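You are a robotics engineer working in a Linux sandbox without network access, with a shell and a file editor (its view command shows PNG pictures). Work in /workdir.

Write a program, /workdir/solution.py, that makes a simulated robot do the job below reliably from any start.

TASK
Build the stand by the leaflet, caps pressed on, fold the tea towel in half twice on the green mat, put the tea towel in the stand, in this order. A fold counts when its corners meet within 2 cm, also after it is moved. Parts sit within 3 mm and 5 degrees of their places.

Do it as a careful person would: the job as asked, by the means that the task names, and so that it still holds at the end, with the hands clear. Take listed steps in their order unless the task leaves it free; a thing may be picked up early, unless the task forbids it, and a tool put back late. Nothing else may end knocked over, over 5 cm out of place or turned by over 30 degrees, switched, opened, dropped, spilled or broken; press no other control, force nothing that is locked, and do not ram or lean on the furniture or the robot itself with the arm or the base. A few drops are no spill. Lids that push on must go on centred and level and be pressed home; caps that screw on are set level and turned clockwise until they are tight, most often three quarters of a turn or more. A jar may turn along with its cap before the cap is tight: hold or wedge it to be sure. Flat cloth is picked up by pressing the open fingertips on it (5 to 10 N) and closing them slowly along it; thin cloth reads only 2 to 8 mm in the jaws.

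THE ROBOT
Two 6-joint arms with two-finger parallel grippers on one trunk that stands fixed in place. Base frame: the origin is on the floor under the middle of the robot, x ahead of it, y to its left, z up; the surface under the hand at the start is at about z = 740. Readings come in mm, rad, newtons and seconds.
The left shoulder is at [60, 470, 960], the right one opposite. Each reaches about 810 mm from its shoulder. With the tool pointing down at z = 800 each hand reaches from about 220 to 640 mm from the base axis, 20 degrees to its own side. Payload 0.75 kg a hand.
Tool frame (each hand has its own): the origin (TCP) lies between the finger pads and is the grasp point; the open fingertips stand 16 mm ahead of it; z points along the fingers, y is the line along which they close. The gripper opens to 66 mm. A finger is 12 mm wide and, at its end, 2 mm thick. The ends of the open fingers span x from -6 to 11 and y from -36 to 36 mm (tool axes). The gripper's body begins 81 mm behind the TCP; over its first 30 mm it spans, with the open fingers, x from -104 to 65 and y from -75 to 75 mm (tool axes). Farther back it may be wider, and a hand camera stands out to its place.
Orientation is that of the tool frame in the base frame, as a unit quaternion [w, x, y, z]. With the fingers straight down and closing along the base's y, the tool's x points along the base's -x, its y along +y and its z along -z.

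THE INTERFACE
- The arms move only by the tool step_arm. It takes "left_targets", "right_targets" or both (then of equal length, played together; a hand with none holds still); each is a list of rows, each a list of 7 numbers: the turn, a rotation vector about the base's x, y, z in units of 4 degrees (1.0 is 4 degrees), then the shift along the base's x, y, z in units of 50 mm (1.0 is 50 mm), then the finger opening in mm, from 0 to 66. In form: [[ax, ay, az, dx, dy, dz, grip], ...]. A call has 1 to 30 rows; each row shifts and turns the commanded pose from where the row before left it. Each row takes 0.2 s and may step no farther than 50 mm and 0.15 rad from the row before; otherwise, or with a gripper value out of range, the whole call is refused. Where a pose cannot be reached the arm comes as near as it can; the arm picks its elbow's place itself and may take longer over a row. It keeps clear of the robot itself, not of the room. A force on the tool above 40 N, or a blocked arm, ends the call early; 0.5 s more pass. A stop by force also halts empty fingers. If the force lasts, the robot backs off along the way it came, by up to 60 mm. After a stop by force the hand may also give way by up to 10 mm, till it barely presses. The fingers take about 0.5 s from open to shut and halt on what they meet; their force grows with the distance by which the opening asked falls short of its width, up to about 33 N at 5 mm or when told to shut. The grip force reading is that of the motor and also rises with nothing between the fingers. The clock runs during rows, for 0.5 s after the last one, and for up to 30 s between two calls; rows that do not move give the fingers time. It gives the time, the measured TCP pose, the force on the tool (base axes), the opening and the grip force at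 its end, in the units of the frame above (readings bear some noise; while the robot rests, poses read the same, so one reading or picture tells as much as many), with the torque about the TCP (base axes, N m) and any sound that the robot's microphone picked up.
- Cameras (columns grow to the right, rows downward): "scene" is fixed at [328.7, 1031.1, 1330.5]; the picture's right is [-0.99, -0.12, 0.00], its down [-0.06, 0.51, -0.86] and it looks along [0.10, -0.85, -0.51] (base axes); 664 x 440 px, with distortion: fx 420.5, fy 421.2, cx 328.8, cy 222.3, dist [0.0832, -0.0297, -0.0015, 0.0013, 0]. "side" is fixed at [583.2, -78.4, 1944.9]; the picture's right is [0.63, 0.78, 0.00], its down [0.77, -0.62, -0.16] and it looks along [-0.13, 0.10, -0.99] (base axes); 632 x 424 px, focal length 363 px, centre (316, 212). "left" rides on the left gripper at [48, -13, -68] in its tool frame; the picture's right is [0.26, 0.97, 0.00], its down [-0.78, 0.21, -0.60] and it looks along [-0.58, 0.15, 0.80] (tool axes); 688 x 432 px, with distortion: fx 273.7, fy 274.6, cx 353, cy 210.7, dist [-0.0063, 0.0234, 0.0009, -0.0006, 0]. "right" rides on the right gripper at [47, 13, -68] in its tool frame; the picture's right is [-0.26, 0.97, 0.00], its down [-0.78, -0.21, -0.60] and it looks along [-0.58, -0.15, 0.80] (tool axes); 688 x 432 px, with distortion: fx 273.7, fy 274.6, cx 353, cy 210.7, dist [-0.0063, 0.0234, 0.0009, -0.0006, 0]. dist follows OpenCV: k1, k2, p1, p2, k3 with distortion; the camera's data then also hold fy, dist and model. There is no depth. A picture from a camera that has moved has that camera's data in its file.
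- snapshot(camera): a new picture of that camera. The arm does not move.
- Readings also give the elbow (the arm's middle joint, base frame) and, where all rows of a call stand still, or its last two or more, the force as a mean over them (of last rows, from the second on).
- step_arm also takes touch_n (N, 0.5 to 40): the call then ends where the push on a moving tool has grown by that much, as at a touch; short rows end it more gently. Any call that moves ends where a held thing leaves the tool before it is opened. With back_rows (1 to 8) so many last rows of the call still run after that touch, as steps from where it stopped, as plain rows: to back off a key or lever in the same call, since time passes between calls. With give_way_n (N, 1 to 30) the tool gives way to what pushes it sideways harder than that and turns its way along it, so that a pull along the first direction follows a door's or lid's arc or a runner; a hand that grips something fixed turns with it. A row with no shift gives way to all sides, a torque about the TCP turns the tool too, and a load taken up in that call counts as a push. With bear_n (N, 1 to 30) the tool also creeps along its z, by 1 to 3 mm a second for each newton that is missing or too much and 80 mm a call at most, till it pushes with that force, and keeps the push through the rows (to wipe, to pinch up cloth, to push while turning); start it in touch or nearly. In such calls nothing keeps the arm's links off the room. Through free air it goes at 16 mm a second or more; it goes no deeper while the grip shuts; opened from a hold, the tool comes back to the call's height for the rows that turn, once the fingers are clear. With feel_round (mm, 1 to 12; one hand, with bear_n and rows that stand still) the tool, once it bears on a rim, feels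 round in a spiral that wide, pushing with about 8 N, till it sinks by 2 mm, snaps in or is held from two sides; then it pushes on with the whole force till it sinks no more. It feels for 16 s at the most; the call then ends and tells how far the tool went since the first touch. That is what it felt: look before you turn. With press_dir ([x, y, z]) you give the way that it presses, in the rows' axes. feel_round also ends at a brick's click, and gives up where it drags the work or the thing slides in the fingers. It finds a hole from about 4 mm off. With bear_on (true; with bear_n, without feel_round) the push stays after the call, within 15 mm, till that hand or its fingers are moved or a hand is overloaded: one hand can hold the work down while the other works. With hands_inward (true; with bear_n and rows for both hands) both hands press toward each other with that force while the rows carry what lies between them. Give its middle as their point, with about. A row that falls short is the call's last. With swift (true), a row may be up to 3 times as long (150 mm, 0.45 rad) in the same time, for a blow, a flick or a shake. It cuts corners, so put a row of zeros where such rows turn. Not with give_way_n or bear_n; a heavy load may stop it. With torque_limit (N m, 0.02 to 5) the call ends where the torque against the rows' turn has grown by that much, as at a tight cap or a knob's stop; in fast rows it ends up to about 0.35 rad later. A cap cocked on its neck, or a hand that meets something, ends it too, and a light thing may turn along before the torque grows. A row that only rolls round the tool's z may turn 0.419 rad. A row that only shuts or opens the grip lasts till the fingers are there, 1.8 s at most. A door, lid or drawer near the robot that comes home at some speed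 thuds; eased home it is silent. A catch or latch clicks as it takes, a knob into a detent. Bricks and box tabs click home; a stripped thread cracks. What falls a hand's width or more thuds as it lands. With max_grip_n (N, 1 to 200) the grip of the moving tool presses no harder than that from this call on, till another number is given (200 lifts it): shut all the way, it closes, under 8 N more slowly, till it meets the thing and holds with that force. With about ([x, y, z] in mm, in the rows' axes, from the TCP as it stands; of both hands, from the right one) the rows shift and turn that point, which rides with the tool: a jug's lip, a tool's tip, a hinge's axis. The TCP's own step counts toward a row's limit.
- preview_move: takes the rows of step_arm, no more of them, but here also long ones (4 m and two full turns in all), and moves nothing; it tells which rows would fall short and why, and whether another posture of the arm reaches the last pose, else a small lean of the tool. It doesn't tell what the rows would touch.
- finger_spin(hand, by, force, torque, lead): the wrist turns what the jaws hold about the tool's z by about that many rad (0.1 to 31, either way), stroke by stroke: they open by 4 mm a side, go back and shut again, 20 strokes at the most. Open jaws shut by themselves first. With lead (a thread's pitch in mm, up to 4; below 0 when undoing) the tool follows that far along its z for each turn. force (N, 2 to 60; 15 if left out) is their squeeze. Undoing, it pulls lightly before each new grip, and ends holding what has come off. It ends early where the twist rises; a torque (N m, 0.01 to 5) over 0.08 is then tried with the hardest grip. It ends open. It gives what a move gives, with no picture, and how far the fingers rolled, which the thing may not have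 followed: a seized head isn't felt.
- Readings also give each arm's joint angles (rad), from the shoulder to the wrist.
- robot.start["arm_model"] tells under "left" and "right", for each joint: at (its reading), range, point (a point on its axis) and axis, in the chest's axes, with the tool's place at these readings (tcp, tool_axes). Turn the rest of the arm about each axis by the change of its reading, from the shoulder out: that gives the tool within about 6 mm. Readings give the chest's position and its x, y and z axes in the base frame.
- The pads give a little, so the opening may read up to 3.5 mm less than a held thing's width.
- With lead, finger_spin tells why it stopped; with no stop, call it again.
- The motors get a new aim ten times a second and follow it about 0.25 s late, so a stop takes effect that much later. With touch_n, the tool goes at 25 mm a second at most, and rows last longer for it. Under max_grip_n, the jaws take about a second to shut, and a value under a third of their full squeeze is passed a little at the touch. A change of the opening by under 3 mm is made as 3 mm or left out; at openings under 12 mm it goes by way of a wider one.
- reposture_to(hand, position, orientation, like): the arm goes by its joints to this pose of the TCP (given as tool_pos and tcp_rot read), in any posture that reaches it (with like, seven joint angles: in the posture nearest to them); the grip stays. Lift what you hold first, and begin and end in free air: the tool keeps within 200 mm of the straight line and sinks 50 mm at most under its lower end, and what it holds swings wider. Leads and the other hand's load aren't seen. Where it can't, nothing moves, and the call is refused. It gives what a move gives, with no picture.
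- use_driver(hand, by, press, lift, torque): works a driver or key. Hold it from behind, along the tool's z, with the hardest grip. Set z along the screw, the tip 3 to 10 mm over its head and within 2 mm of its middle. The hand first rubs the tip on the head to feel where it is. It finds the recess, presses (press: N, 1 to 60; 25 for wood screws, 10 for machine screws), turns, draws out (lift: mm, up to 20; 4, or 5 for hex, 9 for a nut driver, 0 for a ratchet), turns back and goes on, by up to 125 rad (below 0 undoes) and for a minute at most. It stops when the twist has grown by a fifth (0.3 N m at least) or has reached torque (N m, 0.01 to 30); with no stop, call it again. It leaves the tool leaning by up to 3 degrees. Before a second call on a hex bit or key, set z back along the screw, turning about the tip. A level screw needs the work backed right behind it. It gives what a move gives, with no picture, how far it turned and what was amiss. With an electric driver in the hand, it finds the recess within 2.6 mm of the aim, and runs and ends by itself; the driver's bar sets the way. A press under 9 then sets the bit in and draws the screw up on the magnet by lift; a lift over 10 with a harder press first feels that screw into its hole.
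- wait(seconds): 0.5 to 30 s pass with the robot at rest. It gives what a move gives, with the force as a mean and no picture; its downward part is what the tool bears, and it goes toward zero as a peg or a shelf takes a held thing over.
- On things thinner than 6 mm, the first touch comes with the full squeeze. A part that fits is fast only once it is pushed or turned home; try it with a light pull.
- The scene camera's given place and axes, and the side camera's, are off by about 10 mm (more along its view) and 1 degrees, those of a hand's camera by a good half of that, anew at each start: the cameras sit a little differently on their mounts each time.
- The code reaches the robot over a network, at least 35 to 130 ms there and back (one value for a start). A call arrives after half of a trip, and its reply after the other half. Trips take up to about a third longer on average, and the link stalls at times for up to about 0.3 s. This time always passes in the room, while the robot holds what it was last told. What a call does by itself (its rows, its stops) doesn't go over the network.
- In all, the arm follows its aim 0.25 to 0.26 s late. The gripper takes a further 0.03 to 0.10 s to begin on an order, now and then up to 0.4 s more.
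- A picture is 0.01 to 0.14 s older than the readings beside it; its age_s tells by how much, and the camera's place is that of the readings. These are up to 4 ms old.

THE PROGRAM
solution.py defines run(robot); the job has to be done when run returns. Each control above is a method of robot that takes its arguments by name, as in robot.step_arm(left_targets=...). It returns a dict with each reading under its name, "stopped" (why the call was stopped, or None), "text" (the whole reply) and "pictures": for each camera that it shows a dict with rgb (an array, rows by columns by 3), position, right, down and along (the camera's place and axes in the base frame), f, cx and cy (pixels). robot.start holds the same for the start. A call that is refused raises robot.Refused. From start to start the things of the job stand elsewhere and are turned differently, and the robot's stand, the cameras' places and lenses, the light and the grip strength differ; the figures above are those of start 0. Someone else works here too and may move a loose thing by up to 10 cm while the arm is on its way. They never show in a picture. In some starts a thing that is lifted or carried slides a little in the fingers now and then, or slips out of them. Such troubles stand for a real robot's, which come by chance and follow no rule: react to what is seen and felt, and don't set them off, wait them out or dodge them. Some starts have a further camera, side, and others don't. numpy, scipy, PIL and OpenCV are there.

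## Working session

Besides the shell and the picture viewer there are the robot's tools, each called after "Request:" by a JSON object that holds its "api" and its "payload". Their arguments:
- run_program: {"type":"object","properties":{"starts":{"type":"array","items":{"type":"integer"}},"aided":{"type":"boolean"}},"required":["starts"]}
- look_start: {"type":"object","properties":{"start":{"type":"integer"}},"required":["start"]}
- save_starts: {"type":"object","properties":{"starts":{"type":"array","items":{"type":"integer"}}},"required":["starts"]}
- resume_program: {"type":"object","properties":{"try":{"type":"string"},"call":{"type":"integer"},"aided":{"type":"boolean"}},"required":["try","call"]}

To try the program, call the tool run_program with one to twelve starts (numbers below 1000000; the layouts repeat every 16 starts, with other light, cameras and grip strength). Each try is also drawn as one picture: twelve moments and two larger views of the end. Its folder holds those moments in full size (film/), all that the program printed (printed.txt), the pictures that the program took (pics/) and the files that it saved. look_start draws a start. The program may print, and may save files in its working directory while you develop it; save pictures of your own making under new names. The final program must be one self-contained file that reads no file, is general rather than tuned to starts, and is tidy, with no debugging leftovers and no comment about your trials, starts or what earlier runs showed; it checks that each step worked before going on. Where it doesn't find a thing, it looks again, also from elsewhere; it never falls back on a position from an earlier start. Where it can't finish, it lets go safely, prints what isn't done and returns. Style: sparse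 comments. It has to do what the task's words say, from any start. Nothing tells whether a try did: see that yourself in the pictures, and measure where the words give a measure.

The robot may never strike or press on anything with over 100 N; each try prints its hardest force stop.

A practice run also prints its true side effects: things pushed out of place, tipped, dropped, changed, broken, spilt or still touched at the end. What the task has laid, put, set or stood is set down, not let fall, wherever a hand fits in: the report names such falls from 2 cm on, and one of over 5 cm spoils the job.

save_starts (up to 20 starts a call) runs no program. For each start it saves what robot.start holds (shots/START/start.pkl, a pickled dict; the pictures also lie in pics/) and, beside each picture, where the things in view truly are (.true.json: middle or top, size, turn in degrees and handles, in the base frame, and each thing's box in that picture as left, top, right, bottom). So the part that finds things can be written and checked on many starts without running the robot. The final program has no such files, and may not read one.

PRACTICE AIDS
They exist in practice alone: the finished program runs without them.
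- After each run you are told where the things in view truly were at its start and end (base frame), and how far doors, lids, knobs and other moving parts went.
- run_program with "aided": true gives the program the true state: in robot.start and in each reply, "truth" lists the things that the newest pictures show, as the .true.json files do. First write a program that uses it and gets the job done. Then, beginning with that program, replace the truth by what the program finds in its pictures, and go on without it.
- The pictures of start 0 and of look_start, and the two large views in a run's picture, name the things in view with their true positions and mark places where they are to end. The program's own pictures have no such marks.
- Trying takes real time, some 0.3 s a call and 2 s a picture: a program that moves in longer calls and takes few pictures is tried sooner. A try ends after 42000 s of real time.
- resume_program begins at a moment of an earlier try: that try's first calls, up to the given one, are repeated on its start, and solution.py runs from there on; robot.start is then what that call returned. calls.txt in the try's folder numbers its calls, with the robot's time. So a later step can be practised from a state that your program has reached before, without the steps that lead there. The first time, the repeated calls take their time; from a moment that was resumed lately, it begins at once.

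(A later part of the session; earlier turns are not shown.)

Request:
{"api": "run_program", "payload": {"starts": [234,235,236,237,238,239,240,241,242,243,244,245], "aided": true}}

```text
start 234: the program ran to its end; ended at 2242 s after 1391 calls; force stops 3, the hardest at 51 N; side effects: none; picture: runs/142_start234/film.png
truly, at the start (base frame, mm): stand middle [441.0, -409.0, 779.0], turned -89.0 degrees; long slat middle [285.0, 395.0, 754.0], turned -90.0 degrees; long slat middle [328.0, 395.0, 754.0], turned -90.0 degrees; long slat middle [371.0, 395.0, 754.0], turned -90.0 degrees; long slat middle [413.0, 395.0, 754.0], turned -90.0 degrees; short slat middle [456.0, 435.0, 754.0], turned -90.0 degrees; short slat middle [499.0, 435.0, 754.0], turned -90.0 degrees; short slat middle [630.0, 238.0, 753.0], turned -7.0 degrees; short slat middle [728.0, 476.0, 745.0], turned -80.0 degrees; price board middle [441.0, -409.0, 778.0], turned -89.0 degrees; dowel cap middle [480.0, 270.0, 758.0], turned -90.0 degrees; dowel cap middle [655.0, 333.0, 749.0], turned 128.0 degrees; tea towel middle [415.0, -22.0, 741.0], its own corners [[251.0, 170.0, 741.0], [294.0, -228.0, 741.0], [570.0, -210.0, 741.0], [528.0, 189.0, 741.0]], 100% lying open; green mat top [435.0, -20.0, 740.0], turned -90.0 degrees; stand top [441.0, -409.0, 752.0], turned -89.0 degrees; slat board middle [435.0, 395.0, 744.0], turned -90.0 degrees
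truly, at the end (base frame, mm): stand middle [428.0, -391.0, 779.0], turned -86.0 degrees; long slat middle [435.0, -490.0, 757.0], turned -176.0 degrees; long slat middle [423.0, -292.0, 757.0], turned -177.0 degrees; long slat middle [435.0, -491.0, 779.0], turned -176.0 degrees; long slat middle [423.0, -292.0, 779.0], turned -176.0 degrees; short slat middle [558.0, -383.0, 768.0], turned -87.0 degrees; short slat middle [298.0, -400.0, 768.0], turned -87.0 degrees; short slat middle [558.0, -384.0, 790.0], turned -87.0 degrees; short slat middle [299.0, -400.0, 790.0], turned -87.0 degrees; price board middle [558.0, -384.0, 822.0], turned -87.0 degrees; dowel cap middle [292.0, -300.0, 806.0], turned -107.0 degrees; dowel cap middle [305.0, -499.0, 806.0], turned 24.0 degrees; tea towel middle [442.0, -394.0, 758.0], its own corners [[343.0, -338.0, 753.0], [348.0, -337.0, 759.0], [344.0, -339.0, 757.0], [346.0, -347.0, 755.0]], 26% lying open; green mat top [435.0, -20.0, 740.0], turned -90.0 degrees; stand top [428.0, -391.0, 752.0], turned -86.0 degrees; slat board middle [435.0, 395.0, 744.0], turned -90.0 degrees

start 235: the program ran to its end; ended at 1740 s after 1025 calls; force stops 0; side effects: none; picture: runs/142_start235/film.png
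truly, at the start (base frame, mm): stand middle [446.0, -311.0, 779.0], turned -92.0 degrees; long slat middle [307.0, 431.0, 754.0], turned -80.0 degrees; long slat middle [349.0, 439.0, 754.0], turned -80.0 degrees; long slat middle [391.0, 447.0, 754.0], turned -80.0 degrees; long slat middle [433.0, 454.0, 754.0], turned -80.0 degrees; short slat middle [468.0, 502.0, 754.0], turned -80.0 degrees; short slat middle [510.0, 509.0, 754.0], turned -80.0 degrees; short slat middle [552.0, 517.0, 754.0], turned -80.0 degrees; short slat middle [639.0, 469.0, 751.0], turned -72.0 degrees; price board middle [446.0, -311.0, 778.0], turned -92.0 degrees; dowel cap middle [578.0, 361.0, 758.0], turned 63.0 degrees; dowel cap middle [614.0, 301.0, 749.0], turned -111.0 degrees; tea towel middle [456.0, 2.0, 741.0], its own corners [[274.0, 176.0, 741.0], [357.0, -210.0, 762.0], [628.0, -169.0, 741.0], [547.0, 223.0, 741.0]], 100% lying open; green mat top [435.0, 30.0, 740.0], turned -90.0 degrees; stand top [446.0, -311.0, 752.0], turned -92.0 degrees; slat board middle [455.0, 458.0, 744.0], turned -80.0 degrees
truly, at the end (base frame, mm): stand middle [423.0, -313.0, 779.0], turned -86.0 degrees; long slat middle [431.0, -412.0, 757.0], turned -176.0 degrees; long slat middle [417.0, -213.0, 757.0], turned -176.0 degrees; long slat middle [430.0, -413.0, 779.0], turned -176.0 degrees; long slat middle [416.0, -213.0, 779.0], turned -176.0 degrees; short slat middle [552.0, -304.0, 768.0], turned -86.0 degrees; short slat middle [294.0, -322.0, 768.0], turned -86.0 degrees; short slat middle [553.0, -304.0, 790.0], turned -86.0 degrees; short slat middle [292.0, -322.0, 790.0], turned -86.0 degrees; price board middle [553.0, -303.0, 822.0], turned -86.0 degrees;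 dowel cap middle [286.0, -222.0, 806.0], turned 9.0 degrees; dowel cap middle [300.0, -422.0, 806.0], turned 166.0 degrees; tea towel middle [432.0, -314.0, 757.0], its own corners [[330.0, -255.0, 753.0], [343.0, -256.0, 764.0], [332.0, -254.0, 756.0], [337.0, -258.0, 755.0]], 27% lying open; green mat top [435.0, 30.0, 740.0], turned -90.0 degrees; stand top [423.0, -313.0, 752.0], turned -86.0 degrees; slat board middle [455.0, 458.0, 744.0], turned -80.0 degrees

start 236: the program ran to its end; ended at 2110 s after 1251 calls; force stops 9, the hardest at 52 N; side effects: none; picture: runs/142_start236/film.png
truly, at the start (base frame, mm): stand middle [481.0, -457.0, 779.0], turned -79.0 degrees; long slat middle [315.0, 302.0, 745.0], turned 96.0 degrees; long slat middle [391.0, 348.0, 754.0], turned -82.0 degrees; long slat middle [434.0, 354.0, 754.0], turned -82.0 degrees; long slat middle [476.0, 360.0, 754.0], turned -82.0 degrees; short slat middle [513.0, 406.0, 754.0], turned -82.0 degrees; short slat middle [555.0, 412.0, 754.0], turned -82.0 degrees; short slat middle [597.0, 418.0, 754.0], turned -82.0 degrees; short slat middle [680.0, 393.0, 751.0], turned -69.0 degrees; price board middle [481.0, -457.0, 778.0], turned -79.0 degrees; dowel cap middle [575.0, 238.0, 758.0], turned -51.0 degrees; dowel cap middle [651.0, 239.0, 758.0], turned 46.0 degrees; tea towel middle [481.0, -37.0, 741.0], its own corners [[408.0, 201.0, 757.0], [288.0, -178.0, 741.0], [550.0, -270.0, 741.0], [668.0, 112.0, 741.0]], 100% lying open; green mat top [485.0, -70.0, 740.0], turned -90.0 degrees; stand top [481.0, -457.0, 752.0], turned -79.0 degrees; stand leaflet middle [792.0, -96.0, 873.0], turned -82.0 degrees
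truly, at the end (base frame, mm): stand middle [465.0, -453.0, 779.0], turned -78.0 degrees; long slat middle [487.0, -551.0, 757.0], turned 12.0 degrees; long slat middle [444.0, -355.0, 757.0], turned -168.0 degrees; long slat middle [486.0, -551.0, 779.0], turned -168.0 degrees; long slat middle [443.0, -356.0, 779.0], turned -168.0 degrees; short slat middle [592.0, -425.0, 768.0], turned -77.0 degrees; short slat middle [338.0, -481.0, 768.0], turned -77.0 degrees; short slat middle [592.0, -425.0, 790.0], turned -77.0 degrees; short slat middle [337.0, -481.0, 790.0], turned -78.0 degrees; price board middle [511.0, -588.0, 747.0], turned -169.0 degrees; dowel cap middle [359.0, -578.0, 806.0], turned -158.0 degrees; dowel cap middle [316.0, -383.0, 806.0], turned -31.0 degrees; tea towel middle [479.0, -450.0, 757.0], its own corners [[363.0, -411.0, 753.0], [377.0, -411.0, 762.0], [372.0, -410.0, 757.0], [376.0, -417.0, 755.0]], 26% lying open; green mat top [485.0, -70.0, 740.0], turned -90.0 degrees; stand top [465.0, -453.0, 752.0], turned -78.0 degrees; slat board middle [497.0, 364.0, 744.0], turned -82.0 degrees
Stopped at part 9 of the stand: a move was stopped: stopped in row 6 (right hand): the force on the tool passed its limit at 40 N (the readings are from after the stop); the commanded pose is now the measured one. Not done: part 9 of the stand.

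start 237: the program ran to its end; ended at 1752 s after 1066 calls; force stops 0; side effects: none; picture: runs/142_start237/film.png
truly, at the start (base frame, mm): stand middle [410.0, -343.0, 779.0], turned -89.0 degrees; long slat middle [281.0, 477.0, 754.0], turned -93.0 degrees; long slat middle [324.0, 475.0, 754.0], turned -93.0 degrees; long slat middle [367.0, 472.0, 754.0], turned -93.0 degrees; long slat middle [409.0, 470.0, 754.0], turned -93.0 degrees; short slat middle [746.0, 437.0, 745.0], turned 68.0 degrees; short slat middle [497.0, 506.0, 754.0], turned -93.0 degrees; short slat middle [539.0, 504.0, 754.0], turned -93.0 degrees; short slat middle [582.0, 502.0, 754.0], turned -93.0 degrees; price board middle [410.0, -343.0, 778.0], turned -89.0 degrees; dowel cap middle [452.0, 323.0, 758.0], turned -36.0 degrees; dowel cap middle [568.0, 324.0, 758.0], turned 119.0 degrees; tea towel middle [412.0, -16.0, 741.0], its own corners [[233.0, 162.0, 741.0], [308.0, -231.0, 742.0], [582.0, -190.0, 741.0], [507.0, 205.0, 741.0]], 100% lying open; green mat top [435.0, 30.0, 740.0], turned -90.0 degrees; stand top [410.0, -343.0, 752.0], turned -89.0 degrees; slat board middle [431.0, 469.0, 744.0], turned -93.0 degrees
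truly, at the end (base frame, mm): stand middle [401.0, -345.0, 779.0], turned -88.0 degrees; long slat middle [405.0, -444.0, 757.0], turned -178.0 degrees; long slat middle [397.0, -245.0, 757.0], turned -178.0 degrees; long slat middle [405.0, -444.0, 779.0], turned -178.0 degrees; long slat middle [397.0, -245.0, 779.0], turned -178.0 degrees; short slat middle [270.0, -349.0, 790.0], turned -88.0 degrees; short slat middle [530.0, -341.0, 768.0], turned -88.0 degrees; short slat middle [271.0, -349.0, 768.0], turned -88.0 degrees; short slat middle [531.0, -340.0, 790.0], turned -88.0 degrees; price board middle [530.0, -341.0, 822.0], turned -88.0 degrees; dowel cap middle [274.0, -450.0, 806.0], turned -124.0 degrees; dowel cap middle [267.0, -250.0, 806.0], turned 66.0 degrees; tea towel middle [412.0, -343.0, 757.0], its own corners [[311.0, -277.0, 753.0], [321.0, -287.0, 765.0], [316.0, -285.0, 759.0], [318.0, -283.0, 755.0]], 25% lying open; green mat top [435.0, 30.0, 740.0], turned -90.0 degrees; stand top [401.0, -345.0, 752.0], turned -88.0 degrees; slat board middle [431.0, 469.0, 744.0], turned -93.0 degrees

start 238: the program ran to its end; ended at 2159 s after 1342 calls; force stops 0; side effects: none; picture: runs/142_start238/film.png
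truly, at the start (base frame, mm): stand middle [426.0, -362.0, 779.0], turned -79.0 degrees; long slat middle [308.0, 405.0, 755.0], turned -89.0 degrees; long slat middle [351.0, 406.0, 754.0], turned -90.0 degrees; long slat middle [394.0, 351.0, 754.0], turned -89.0 degrees; long slat middle [436.0, 406.0, 754.0], turned -90.0 degrees; short slat middle [479.0, 447.0, 754.0], turned -90.0 degrees; short slat middle [522.0, 447.0, 754.0], turned -90.0 degrees; short slat middle [564.0, 447.0, 754.0], turned -90.0 degrees; short slat middle [603.0, 493.0, 754.0], turned -91.0 degrees; price board middle [426.0, -362.0, 778.0], turned -79.0 degrees; dowel cap middle [503.0, 300.0, 758.0], turned 128.0 degrees; dowel cap middle [581.0, 302.0, 758.0], turned -156.0 degrees; tea towel middle [418.0, 38.0, 741.0], its own corners [[313.0, 266.0, 750.0], [246.0, -128.0, 741.0], [517.0, -184.0, 741.0], [583.0, 211.0, 741.0]], 100% lying open; green mat top [435.0, -20.0, 740.0], turned -90.0 degrees; stand top [426.0, -362.0, 752.0], turned -79.0 degrees; slat board middle [458.0, 406.0, 744.0], turned -90.0 degrees
truly, at the end (base frame, mm): stand middle [421.0, -368.0, 779.0], turned -77.0 degrees; long slat middle [444.0, -465.0, 757.0], turned -167.0 degrees; long slat middle [399.0, -270.0, 757.0], turned -167.0 degrees; long slat middle [443.0, -466.0, 779.0], turned -167.0 degrees; long slat middle [399.0, -270.0, 779.0], turned -167.0 degrees; short slat middle [548.0, -338.0, 768.0], turned -77.0 degrees; short slat middle [295.0, -398.0, 768.0], turned -77.0 degrees; short slat middle [548.0, -339.0, 790.0], turned -77.0 degrees; short slat middle [293.0, -397.0, 790.0], turned -77.0 degrees; price board middle [547.0, -339.0, 822.0], turned -77.0 degrees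; dowel cap middle [316.0, -495.0, 806.0], turned 30.0 degrees; dowel cap middle [272.0, -300.0, 806.0], turned 148.0 degrees; tea towel middle [424.0, -356.0, 757.0], its own corners [[305.0, -324.0, 753.0], [323.0, -337.0, 765.0], [311.0, -329.0, 757.0], [317.0, -326.0, 755.0]], 27% lying open; green mat top [435.0, -20.0, 740.0], turned -90.0 degrees; stand top [421.0, -368.0, 752.0], turned -77.0 degrees; slat board middle [458.0, 406.0, 744.0], turned -90.0 degrees

start 239: the program ran to its end; ended at 252 s after 179 calls; force stops 0; side effects: none; picture: runs/142_start239/film.png
truly, at the start (base frame, mm): stand middle [499.0, -368.0, 779.0], turned -113.0 degrees; long slat middle [344.0, 441.0, 754.0], turned -88.0 degrees; long slat middle [387.0, 443.0, 754.0], turned -88.0 degrees; long slat middle [429.0, 444.0, 754.0], turned -88.0 degrees; long slat middle [472.0, 445.0, 754.0], turned -88.0 degrees; short slat middle [514.0, 486.0, 754.0], turned -88.0 degrees; short slat middle [557.0, 487.0, 754.0], turned -88.0 degrees; short slat middle [604.0, 345.0, 754.0], turned -86.0 degrees; short slat middle [642.0, 490.0, 754.0], turned -88.0 degrees; price board middle [499.0, -368.0, 778.0], turned -113.0 degrees; dowel cap middle [540.0, 296.0, 758.0], turned -163.0 degrees; dowel cap middle [734.0, 379.0, 749.0], turned -129.0 degrees; tea towel middle [481.0, -11.0, 741.0], its own corners [[366.0, 214.0, 741.0], [316.0, -185.0, 741.0], [590.0, -229.0, 741.0], [640.0, 169.0, 741.0]], 100% lying open; green mat top [485.0, 30.0, 740.0], turned -90.0 degrees; stand top [499.0, -368.0, 752.0], turned -113.0 degrees
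truly, at the end (base frame, mm): stand middle [499.0, -368.0, 779.0], turned -113.0 degrees; long slat middle [344.0, 441.0, 754.0], turned -88.0 degrees; long slat middle [387.0, 443.0, 754.0], turned -88.0 degrees; long slat middle [429.0, 444.0, 754.0], turned -88.0 degrees; long slat middle [472.0, 445.0, 754.0], turned -88.0 degrees; short slat middle [514.0, 486.0, 754.0], turned -88.0 degrees; short slat middle [557.0, 487.0, 754.0], turned -88.0 degrees; short slat middle [604.0, 345.0, 754.0], turned -86.0 degrees; short slat middle [642.0, 490.0, 754.0], turned -88.0 degrees; price board middle [499.0, -368.0, 778.0], turned -113.0 degrees; dowel cap middle [540.0, 296.0, 758.0], turned -163.0 degrees; dowel cap middle [734.0, 379.0, 749.0], turned -129.0 degrees; tea towel middle [481.0, -11.0, 741.0], its own corners [[366.0, 214.0, 741.0], [316.0, -185.0, 741.0], [590.0, -229.0, 741.0], [640.0, 169.0, 741.0]], 100% lying open; green mat top [485.0, 30.0, 740.0], turned -90.0 degrees; stand top [499.0, -368.0, 752.0], turned -113.0 degrees; slat board middle [494.0, 446.0, 744.0], turned -88.0 degrees
Stopped at clearing the base: the left arm cannot reach [ 571. -128.  830.]. Not done: clearing the base, making room, part 1 of the stand, part 2 of the stand, part 3 of the stand, part 4 of the stand, part 5 of the stand, part 6 of the stand, part 7 of the stand, part 8 of the stand, part 9 of the stand, cap 1, cap 2, the first fold, the second fold, smoothing the hem, matching the corners, putting the towel in the stand, laying the towel flat, matching the corners again, final.

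start 240: the program ran to its end; ended at 2281 s after 1368 calls; force stops 11, the hardest at 57 N; side effects: none; picture: runs/142_start240/film.png
truly, at the start (base frame, mm): stand middle [499.0, -344.0, 779.0], turned -98.0 degrees; long slat middle [328.0, 432.0, 754.0], turned -87.0 degrees; long slat middle [371.0, 435.0, 754.0], turned -87.0 degrees; long slat middle [414.0, 437.0, 754.0], turned -87.0 degrees; long slat middle [457.0, 440.0, 754.0], turned -87.0 degrees; short slat middle [497.0, 482.0, 754.0], turned -87.0 degrees; short slat middle [540.0, 484.0, 754.0], turned -87.0 degrees; short slat middle [583.0, 486.0, 754.0], turned -87.0 degrees; short slat middle [628.0, 520.0, 754.0], turned 86.0 degrees; price board middle [499.0, -344.0, 778.0], turned -98.0 degrees; dowel cap middle [514.0, 295.0, 758.0], turned -160.0 degrees; dowel cap middle [628.0, 310.0, 758.0], turned -46.0 degrees; tea towel middle [433.0, 32.0, 741.0], its own corners [[327.0, 261.0, 741.0], [262.0, -134.0, 733.0], [532.0, -190.0, 741.0], [599.0, 205.0, 741.0]], 100% lying open; green mat top [485.0, 30.0, 740.0], turned -90.0 degrees; stand top [499.0, -344.0, 752.0], turned -98.0 degrees
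truly, at the end (base frame, mm): stand middle [495.0, -344.0, 779.0], turned -97.0 degrees; long slat middle [482.0, -443.0, 757.0], turned 173.0 degrees; long slat middle [508.0, -244.0, 757.0], turned 173.0 degrees; long slat middle [482.0, -444.0, 779.0], turned 173.0 degrees; long slat middle [507.0, -244.0, 779.0], turned 173.0 degrees; short slat middle [624.0, -360.0, 768.0], turned -97.0 degrees; short slat middle [365.0, -327.0, 768.0], turned -97.0 degrees; short slat middle [624.0, -360.0, 790.0], turned -97.0 degrees; short slat middle [365.0, -328.0, 790.0], turned 83.0 degrees; price board middle [483.0, -483.0, 747.0], turned 173.0 degrees; dowel cap middle [353.0, -426.0, 806.0], turned 130.0 degrees; dowel cap middle [378.0, -228.0, 806.0], turned -101.0 degrees; tea towel middle [510.0, -348.0, 758.0], its own corners [[420.0, -265.0, 753.0], [426.0, -291.0, 771.0], [423.0, -271.0, 756.0], [431.0, -276.0, 755.0]], 27% lying open; green mat top [485.0, 30.0, 740.0], turned -90.0 degrees; stand top [495.0, -344.0, 752.0], turned -97.0 degrees; slat board middle [478.0, 441.0, 744.0], turned -87.0 degrees
Stopped at part 9 of the stand: a move was stopped: stopped in row 6 (right hand): the force on the tool passed its limit at 53 N (the readings are from after the stop); the commanded pose is now the measured one. Not done: part 9 of the stand.

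start 241: the program ran to its end; ended at 300 s after 203 calls; force stops 0; side effects: none; picture: runs/142_start241/film.png
truly, at the start (base frame, mm): stand middle [416.0, -447.0, 779.0], turned -88.0 degrees; long slat middle [296.0, 313.0, 755.0], turned -88.0 degrees; long slat middle [339.0, 315.0, 755.0], turned -88.0 degrees; long slat middle [381.0, 316.0, 755.0], turned -88.0 degrees; long slat middle [424.0, 317.0, 755.0], turned -88.0 degrees; short slat middle [466.0, 358.0, 755.0], turned -88.0 degrees; short slat middle [746.0, 321.0, 745.0], turned 77.0 degrees; short slat middle [554.0, 219.0, 755.0], turned -89.0 degrees; short slat middle [638.0, 433.0, 745.0], turned -80.0 degrees; price board middle [416.0, -447.0, 778.0], turned -88.0 degrees; dowel cap middle [470.0, 206.0, 759.0], turned -132.0 degrees; dowel cap middle [596.0, 246.0, 759.0], turned -10.0 degrees; tea towel middle [420.0, -58.0, 741.0], its own corners [[224.0, 102.0, 741.0], [339.0, -283.0, 741.0], [607.0, -213.0, 741.0], [492.0, 171.0, 740.0]], 100% lying open; green mat top [435.0, -70.0, 740.0], turned -90.0 degrees; stand top [416.0, -447.0, 752.0], turned -88.0 degrees; slat board middle [446.0, 317.0, 745.0], turned -88.0 degrees
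truly, at the end (base frame, mm): stand middle [416.0, -447.0, 779.0], turned -88.0 degrees; long slat middle [294.0, 313.0, 754.0], turned -89.0 degrees; long slat middle [337.0, 314.0, 754.0], turned -89.0 degrees; long slat middle [379.0, 314.0, 754.0], turned -89.0 degrees; long slat middle [422.0, 315.0, 754.0], turned -89.0 degrees; short slat middle [464.0, 356.0, 754.0], turned -89.0 degrees; short slat middle [746.0, 321.0, 745.0], turned 77.0 degrees; short slat middle [551.0, 216.0, 754.0], turned -90.0 degrees; short slat middle [638.0, 433.0, 745.0], turned -80.0 degrees; price board middle [416.0, -447.0, 778.0], turned -88.0 degrees; dowel cap middle [466.0, 204.0, 758.0], turned -133.0 degrees; dowel cap middle [593.0, 242.0, 758.0], turned -11.0 degrees; tea towel middle [439.0, -112.0, 741.0], its own corners [[255.0, 56.0, 741.0], [350.0, -334.0, 741.0], [618.0, -269.0, 741.0], [519.0, 108.0, 741.0]], 100% lying open; green mat top [435.0, -70.0, 740.0], turned -90.0 degrees; stand top [416.0, -447.0, 752.0], turned -88.0 degrees; slat board middle [444.0, 315.0, 744.0], turned -89.0 degrees
Stopped at clearing the base: the left arm cannot reach [ 400. -217.  817.]. Not done: clearing the base, making room, part 1 of the stand, part 2 of the stand, part 3 of the stand, part 4 of the stand, part 5 of the stand, part 6 of the stand, part 7 of the stand, part 8 of the stand, part 9 of the stand, cap 1, cap 2, the first fold, the second fold, smoothing the hem, matching the corners, putting the towel in the stand, laying the towel flat, matching the corners again, final.

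start 242: the program ran to its end; ended at 1907 s after 1139 calls; force stops 0; side effects: stand cap0 on the floor; picture: runs/142_start242/film.png
truly, at the start (base frame, mm): stand middle [503.0, -452.0, 779.0], turned -92.0 degrees; long slat middle [317.0, 219.0, 754.0], turned 80.0 degrees; long slat middle [376.0, 346.0, 754.0], turned -91.0 degrees; long slat middle [419.0, 346.0, 754.0], turned -91.0 degrees; long slat middle [462.0, 345.0, 754.0], turned -91.0 degrees; short slat middle [505.0, 384.0, 754.0], turned -91.0 degrees; short slat middle [548.0, 384.0, 754.0], turned -91.0 degrees; short slat middle [628.0, 419.0, 754.0], turned -96.0 degrees; short slat middle [716.0, 313.0, 745.0], turned 92.0 degrees; price board middle [503.0, -452.0, 778.0], turned -92.0 degrees; dowel cap middle [547.0, 194.0, 758.0], turned 164.0 degrees; dowel cap middle [609.0, 207.0, 758.0], turned 115.0 degrees; tea towel middle [490.0, -91.0, 741.0], its own corners [[287.0, 60.0, 741.0], [418.0, -320.0, 741.0], [683.0, -240.0, 745.0], [553.0, 140.0, 741.0]], 100% lying open; green mat top [485.0, -70.0, 740.0], turned -90.0 degrees; stand top [503.0, -452.0, 752.0], turned -92.0 degrees; slat board middle [483.0, 345.0, 744.0], turned -91.0 degrees
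truly, at the end (base frame, mm): stand middle [501.0, -451.0, 779.0], turned -92.0 degrees; long slat middle [506.0, -351.0, 757.0], turned -2.0 degrees; long slat middle [497.0, -550.0, 757.0], turned 178.0 degrees; long slat middle [497.0, -550.0, 779.0], turned 178.0 degrees; long slat middle [506.0, -351.0, 779.0], turned 178.0 degrees; short slat middle [631.0, -456.0, 768.0], turned -92.0 degrees; short slat middle [371.0, -445.0, 768.0], turned -92.0 degrees; short slat middle [630.0, -456.0, 790.0], turned -92.0 degrees; short slat middle [371.0, -445.0, 790.0], turned 88.0 degrees; price board middle [630.0, -456.0, 822.0], turned -92.0 degrees; dowel cap middle [-1066.0, -746.0, 11.0], turned -77.0 degrees; dowel cap middle [367.0, -545.0, 806.0], turned 20.0 degrees; tea towel middle [501.0, -64.0, 741.0], its own corners [[345.0, 129.0, 741.0], [375.0, -267.0, 741.0], [643.0, -251.0, 741.0], [620.0, 141.0, 741.0]], 100% lying open; green mat top [485.0, -70.0, 740.0], turned -90.0 degrees; stand top [501.0, -451.0, 752.0], turned -92.0 degrees; slat board middle [483.0, 345.0, 744.0], turned -91.0 degrees
Stopped at cap 2: no cap was found. Not done: cap 2, the first fold, the second fold, smoothing the hem, matching the corners, putting the towel in the stand, laying the towel flat, matching the corners again, final.

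start 243: the program ran to its end; ended at 1969 s after 1148 calls; force stops 0; side effects: none; picture: runs/142_start243/film.png
truly, at the start (base frame, mm): stand middle [405.0, -316.0, 779.0], turned -94.0 degrees; long slat middle [285.0, 445.0, 754.0], turned -90.0 degrees; long slat middle [328.0, 445.0, 754.0], turned -90.0 degrees; long slat middle [371.0, 445.0, 754.0], turned -90.0 degrees; long slat middle [413.0, 445.0, 754.0], turned -90.0 degrees; short slat middle [456.0, 485.0, 754.0], turned -90.0 degrees; short slat middle [499.0, 485.0, 754.0], turned -90.0 degrees; short slat middle [542.0, 485.0, 754.0], turned -90.0 degrees; short slat middle [621.0, 513.0, 751.0], turned -103.0 degrees; price board middle [405.0, -316.0, 778.0], turned -94.0 degrees; dowel cap middle [459.0, 288.0, 758.0], turned 162.0 degrees; dowel cap middle [674.0, 352.0, 749.0], turned -136.0 degrees; tea towel middle [377.0, 69.0, 740.0], its own corners [[295.0, 304.0, 760.0], [210.0, -77.0, 705.0], [453.0, -162.0, 741.0], [559.0, 224.0, 741.0]], 100% lying open; green mat top [435.0, 30.0, 740.0], turned -90.0 degrees; stand top [405.0, -316.0, 752.0], turned -94.0 degrees; slat board middle [435.0, 445.0, 744.0], turned -90.0 degrees
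truly, at the end (base frame, mm): stand middle [406.0, -316.0, 779.0], turned -93.0 degrees; long slat middle [400.0, -415.0, 757.0], turned 177.0 degrees; long slat middle [411.0, -215.0, 757.0], turned 177.0 degrees; long slat middle [400.0, -415.0, 779.0], turned 176.0 degrees; long slat middle [413.0, -216.0, 779.0], turned 177.0 degrees; short slat middle [535.0, -324.0, 768.0], turned -93.0 degrees; short slat middle [276.0, -308.0, 768.0], turned -93.0 degrees; short slat middle [536.0, -324.0, 790.0], turned -93.0 degrees; short slat middle [277.0, -307.0, 790.0], turned 87.0 degrees; price board middle [535.0, -324.0, 822.0], turned -93.0 degrees; dowel cap middle [270.0, -408.0, 806.0], turned 90.0 degrees; dowel cap middle [282.0, -208.0, 806.0], turned 177.0 degrees; tea towel middle [417.0, -325.0, 758.0], its own corners [[333.0, -246.0, 753.0], [337.0, -258.0, 764.0], [331.0, -246.0, 757.0], [342.0, -250.0, 755.0]], 24% lying open; green mat top [435.0, 30.0, 740.0], turned -90.0 degrees; stand top [406.0, -316.0, 752.0], turned -93.0 degrees; slat board middle [435.0, 445.0, 744.0], turned -90.0 degrees

start 244: the program ran to its end; ended at 1768 s after 1014 calls; force stops 0; side effects: none; picture: runs/142_start244/film.png
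truly, at the start (base frame, mm): stand middle [430.0, -313.0, 779.0], turned -94.0 degrees; long slat middle [283.0, 462.0, 754.0], turned -87.0 degrees; long slat middle [326.0, 464.0, 754.0], turned -87.0 degrees; long slat middle [368.0, 467.0, 754.0], turned -87.0 degrees; long slat middle [411.0, 469.0, 754.0], turned -87.0 degrees; short slat middle [452.0, 511.0, 754.0], turned -87.0 degrees; short slat middle [494.0, 514.0, 754.0], turned -87.0 degrees; short slat middle [537.0, 516.0, 754.0], turned -87.0 degrees; short slat middle [580.0, 518.0, 754.0], turned -87.0 degrees; price board middle [430.0, -313.0, 778.0], turned -94.0 degrees; dowel cap middle [518.0, 356.0, 758.0], turned 86.0 degrees; dowel cap middle [741.0, 383.0, 749.0], turned -113.0 degrees; tea towel middle [420.0, 69.0, 741.0], its own corners [[259.0, 263.0, 741.0], [296.0, -135.0, 741.0], [572.0, -121.0, 741.0], [535.0, 279.0, 741.0]], 100% lying open; green mat top [435.0, 30.0, 740.0], turned -90.0 degrees; stand top [430.0, -313.0, 752.0], turned -94.0 degrees; slat board middle [433.0, 470.0, 744.0], turned -87.0 degrees
truly, at the end (base frame, mm): stand middle [426.0, -314.0, 779.0], turned -93.0 degrees; long slat middle [421.0, -413.0, 757.0], turned 177.0 degrees; long slat middle [432.0, -215.0, 757.0], turned 177.0 degrees; long slat middle [421.0, -415.0, 779.0], turned 177.0 degrees; long slat middle [433.0, -215.0, 779.0], turned 177.0 degrees; short slat middle [555.0, -323.0, 768.0], turned -93.0 degrees; short slat middle [296.0, -307.0, 768.0], turned -93.0 degrees; short slat middle [555.0, -322.0, 790.0], turned -93.0 degrees; short slat middle [296.0, -306.0, 790.0], turned -93.0 degrees; price board middle [555.0, -322.0, 822.0], turned -93.0 degrees; dowel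 cap middle [290.0, -406.0, 806.0], turned 6.0 degrees; dowel cap middle [302.0, -207.0, 806.0], turned -169.0 degrees; tea towel middle [435.0, -320.0, 758.0], its own corners [[344.0, -243.0, 753.0], [354.0, -249.0, 763.0], [347.0, -244.0, 757.0], [351.0, -247.0, 755.0]], 27% lying open; green mat top [435.0, 30.0, 740.0], turned -90.0 degrees; stand top [426.0, -314.0, 752.0], turned -93.0 degrees; slat board middle [433.0, 470.0, 744.0], turned -87.0 degrees

start 245: the program ran to its end; ended at 1797 s after 1070 calls; force stops 0; side effects: none; picture: runs/142_start245/film.png
truly, at the start (base frame, mm): stand middle [500.0, -488.0, 779.0], turned -97.0 degrees; long slat middle [338.0, 315.0, 754.0], turned -89.0 degrees; long slat middle [380.0, 316.0, 754.0], turned -89.0 degrees; long slat middle [423.0, 316.0, 754.0], turned -89.0 degrees; long slat middle [466.0, 317.0, 754.0], turned -89.0 degrees; short slat middle [508.0, 357.0, 754.0], turned -89.0 degrees; short slat middle [551.0, 358.0, 754.0], turned -89.0 degrees; short slat middle [594.0, 358.0, 754.0], turned -89.0 degrees; short slat middle [723.0, 323.0, 751.0], turned 159.0 degrees; price board middle [500.0, -488.0, 778.0], turned -97.0 degrees; dowel cap middle [534.0, 192.0, 758.0], turned -89.0 degrees; dowel cap middle [708.0, 175.0, 749.0], turned 138.0 degrees; tea towel middle [446.0, -78.0, 741.0], its own corners [[371.0, 160.0, 753.0], [257.0, -220.0, 727.0], [515.0, -311.0, 741.0], [633.0, 72.0, 741.0]], 100% lying open; green mat top [485.0, -120.0, 740.0], turned -90.0 degrees; stand top [500.0, -488.0, 752.0], turned -97.0 degrees; slat board middle [488.0, 317.0, 744.0], turned -89.0 degrees
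truly, at the end (base frame, mm): stand middle [481.0, -483.0, 779.0], turned -94.0 degrees; long slat middle [474.0, -583.0, 779.0], turned 176.0 degrees; long slat middle [475.0, -582.0, 757.0], turned 176.0 degrees; long slat middle [488.0, -383.0, 757.0], turned 176.0 degrees; long slat middle [488.0, -382.0, 779.0], turned 176.0 degrees; short slat middle [610.0, -492.0, 768.0], turned -94.0 degrees; short slat middle [350.0, -475.0, 768.0], turned -94.0 degrees; short slat middle [611.0, -491.0, 790.0], turned -94.0 degrees; short slat middle [350.0, -474.0, 790.0], turned 86.0 degrees; price board middle [611.0, -491.0, 822.0], turned -94.0 degrees; dowel cap middle [344.0, -574.0, 806.0], turned 176.0 degrees; dowel cap middle [358.0, -374.0, 806.0], turned 77.0 degrees; tea towel middle [481.0, -483.0, 758.0], its own corners [[395.0, -411.0, 753.0], [406.0, -416.0, 762.0], [394.0, -407.0, 763.0], [391.0, -410.0, 754.0]], 25% lying open; green mat top [485.0, -120.0, 740.0], turned -90.0 degrees; stand top [481.0, -483.0, 752.0], turned -94.0 degrees; slat board middle [488.0, 317.0, 744.0], turned -89.0 degrees
```

```bash
cd /workdir/dev; python3 t103.py laid1,done,jogged,stowed,final 142; grep -E "^(TROUBLE|HANDOVER|Traceback)" ../runs/142*/log.txt | cut -c18-190; python3 t112.py 0 142
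```

```text
234 |L   2  -6 R   8   1 |s   0   6   0 e  -5  -2 -17 z 9 w19:41 |s  -1   6  -1 e  -3   0  -5 z 9 w10:41 |s  -5   2   3 e  -6  -3 -14 z 0 w14:41 |s  -9  -1   1 e  -2  -1  -5 z 6 w11:42
235 |L   1  -5 R  16   4 |s   2   3  -7 e  -9  -8 -31 z 8 w33:41 |s   2   2  -5 e   1   5  -6 z10 w15:43 |s   1   2   3 e  -5  -5 -15 z 2 w15:41 |s  -3   1  -1 e  -7  -2 -13 z11 w17:41
236 |L   0  -2 R  12   6 |s   1   5  -2 e  -7  -6 -22 z 9 w24:41 |s   1   4  -1 e  -3  -1  -9 z10 w13:41 |s  -9  -1  -4 e -12 -10 -19 z10 w22:41 |s  -9  -1  -3 e -11  -9 -14 z 9 w17:41
237 |L   1  -6 R  11   2 |s   1   3  -3 e  -5  -4 -26 z10 w28:41 |s   1   3  -1 e  -1   6   0 z 9 w 9:41 |s  -5  -9 -11 e  -8  -4 -19 z11 w25:41 |s  -6  -8 -10 e  -7  -5 -10 z12 w19:41
238 |L   2  -7 R  10   2 |s  -0   2 -12 e  -6  -0 -16 z15 w25:41 |s   1   4  -8 e  -7   5  -1 z12 w15:43 |s  -6  -7 -19 e -10  -3 -11 z12 w25:41 |s  -6  -7 -18 e -11  -4 -12 z12 w25:41
240 |L   1  -1 R  14   8 |s   2   4 -17 e  -4   3  -3 z18 w26:43 |s   2   4 -17 e  -4   3  -3 z18 w26:43 |s  -9  -4 -24 e -12  -4 -11 z18 w32:41 |s  -9  -6 -25 e -12  -4 -10 z18 w32:41
243 |L   2  -8 R  11   0 |s   2   4 -12 e  -6  -3 -16 z 9 w22:41 |s   1   4 -12 e  -5  -1  -6 z11 w18:43 |s  -4  -5 -12 e  -9  -0  -3 z 6 w15:32 |s  -3  -0 -12 e  -9   2  -5 z11 w17:41
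244 |L   2  -7 R   7  -1 |s   3   9   1 e  -6  -3 -20 z11 w23:41 |s   2   8   3 e  -4   1  -4 z 9 w10:41 |s  -4  -2  -6 e  -8  -4 -19 z11 w23:41 |s  -3  -1  -5 e  -7  -3 -11 z10 w15:41
245 |L   9  -5 R  18   2 |s  15  23  10 e  -4 -14 -32 z11 w36:41 |s   5  24  16 e  -5  -3 -14 z10 w30:31 |s   1   7  -3 e -11 -16 -33 z 9 w34:41 |s   1   4  -4 e   4   1 -11 z 9 w18:42
234/log.txt:HANDOVER 7.0 52.0 [-1.6  0.3  1.8] [ 1.5  1.8 -2.4]
234/log.txt:TROUBLE 746 a cap did not stay on its dowel | add_cap
234/log.txt:TROUBLE 843 a move was stopped: stopped in row 19 (right hand): the force on the tool passed its limit at 51 N (the readings are from after the stop); the comman
234/log.txt:TROUBLE 886 a move was stopped: stopped in row 19 (right hand): the force on the tool passed its limit at 50 N (the readings are from after the stop); the comman
234/log.txt:TROUBLE 929 a move was stopped: stopped in row 19 (right hand): the force on the tool passed its limit at 50 N (the readings are from after the stop); the comman
234/log.txt:TROUBLE 1322 the right arm cannot reach [ 356. -359.  771.] | match_again even_out jog drag move_together follow
234/log.txt:TROUBLE 1338 the right arm cannot reach [ 356. -359.  771.] | match_again even_out jog drag move_together follow
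234/log.txt:TROUBLE 1355 the right arm cannot reach [ 358. -360.  771.] | match_again even_out jog drag move_together follow
236/log.txt:TROUBLE 718 the right hand missed the fallen price board | again add fetch_and_mount stand_board_up
236/log.txt:TROUBLE 736 a move was stopped: stopped in row 6 (right hand): the force on the tool passed its limit at 40 N (the readings are from after the stop); the command
236/log.txt:TROUBLE 752 a move was stopped: stopped in row 6 (right hand): the force on the tool passed its limit at 40 N (the readings are from after the stop); the command
236/log.txt:TROUBLE 772 the right hand missed the fallen price board | again add fetch_and_mount stand_board_up
236/log.txt:TROUBLE 789 a move was stopped: stopped in row 6 (right hand): the force on the tool passed its limit at 41 N (the readings are from after the stop); the command
236/log.txt:TROUBLE 805 a move was stopped: stopped in row 6 (right hand): the force on the tool passed its limit at 40 N (the readings are from after the stop); the command
238/log.txt:TROUBLE 246 the right hand missed a long slat | add fetch_and_mount take_to_mount take
238/log.txt:TROUBLE 655 a move was stopped: stopped in row 9 (left hand): the held thing left the tool; the commanded pose is now the measured one | add fetch_and_mount pass
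238/log.txt:HANDOVER 7.8 52.5 [ 3.1  0.4 -1. ] [-0.8 -2.8 -2.2]
238/log.txt:TROUBLE 1320 the right arm cannot reach [ 314. -322.  771.] | match_again even_out jog drag move_together follow
239/log.txt:TROUBLE 61 the left arm cannot reach [ 570. -127.  830.] | clear_base hold_down travel move move_together follow
239/log.txt:TROUBLE 84 the left arm cannot reach [ 570. -127.  830.] | clear_base hold_down travel move move_together follow
239/log.txt:TROUBLE 107 the left arm cannot reach [ 571. -127.  830.] | clear_base hold_down travel move move_together follow
239/log.txt:TROUBLE 130 the left arm cannot reach [ 570. -127.  830.] | clear_base hold_down travel move move_together follow
239/log.txt:TROUBLE 153 the left arm cannot reach [ 570. -127.  830.] | clear_base hold_down travel move move_together follow
239/log.txt:TROUBLE 176 the left arm cannot reach [ 571. -128.  830.] | clear_base hold_down travel move move_together follow
240/log.txt:TROUBLE 891 the right hand missed the fallen price board | again add fetch_and_mount stand_board_up
240/log.txt:TROUBLE 909 a move was stopped: stopped in row 6 (right hand): the force on the tool passed its limit at 48 N (the readings are from after the stop); the command
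240/log.txt:TROUBLE 925 a move was stopped: stopped in row 6 (right hand): the force on the tool passed its limit at 45 N (the readings are from after the stop); the command
240/log.txt:TROUBLE 941 a move was stopped: stopped in row 6 (right hand): the force on the tool passed its limit at 47 N (the readings are from after the stop); the command
240/log.txt:TROUBLE 957 a move was stopped: stopped in row 6 (right hand): the force on the tool passed its limit at 46 N (the readings are from after the stop); the command
240/log.txt:TROUBLE 973 a move was stopped: stopped in row 6 (right hand): the force on the tool passed its limit at 53 N (the readings are from after the stop); the command
241/log.txt:TROUBLE 85 the left arm cannot reach [ 400. -217.  817.] | clear_base hold_down travel move move_together follow
241/log.txt:TROUBLE 107 the left arm cannot reach [ 400. -217.  817.] | clear_base hold_down travel move move_together follow
241/log.txt:TROUBLE 131 the left arm cannot reach [ 400. -217.  817.] | clear_base hold_down travel move move_together follow
241/log.txt:TROUBLE 154 the left arm cannot reach [ 400. -217.  817.] | clear_base hold_down travel move move_together follow
241/log.txt:TROUBLE 176 the left arm cannot reach [ 400. -217.  817.] | clear_base hold_down travel move move_together follow
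241/log.txt:TROUBLE 200 the left arm cannot reach [ 400. -217.  817.] | clear_base hold_down travel move move_together follow
242/log.txt:TROUBLE 853 a cap did not stay on its dowel | add_cap
242/log.txt:TROUBLE 963 no cap was found | add_cap set_cap pass_cap
242/log.txt:TROUBLE 997 no cap was found | add_cap set_cap pass_cap
242/log.txt:TROUBLE 1032 no cap was found | add_cap set_cap pass_cap
242/log.txt:TROUBLE 1067 no cap was found | add_cap set_cap pass_cap
242/log.txt:TROUBLE 1102 no cap was found | add_cap set_cap pass_cap
242/log.txt:TROUBLE 1135 no cap was found | add_cap set_cap pass_cap
243/log.txt:TROUBLE 506 a move was stopped: stopped in row 5 (right hand): the held thing left the tool; the commanded pose is now the measured one | add fetch_and_mount mou
```

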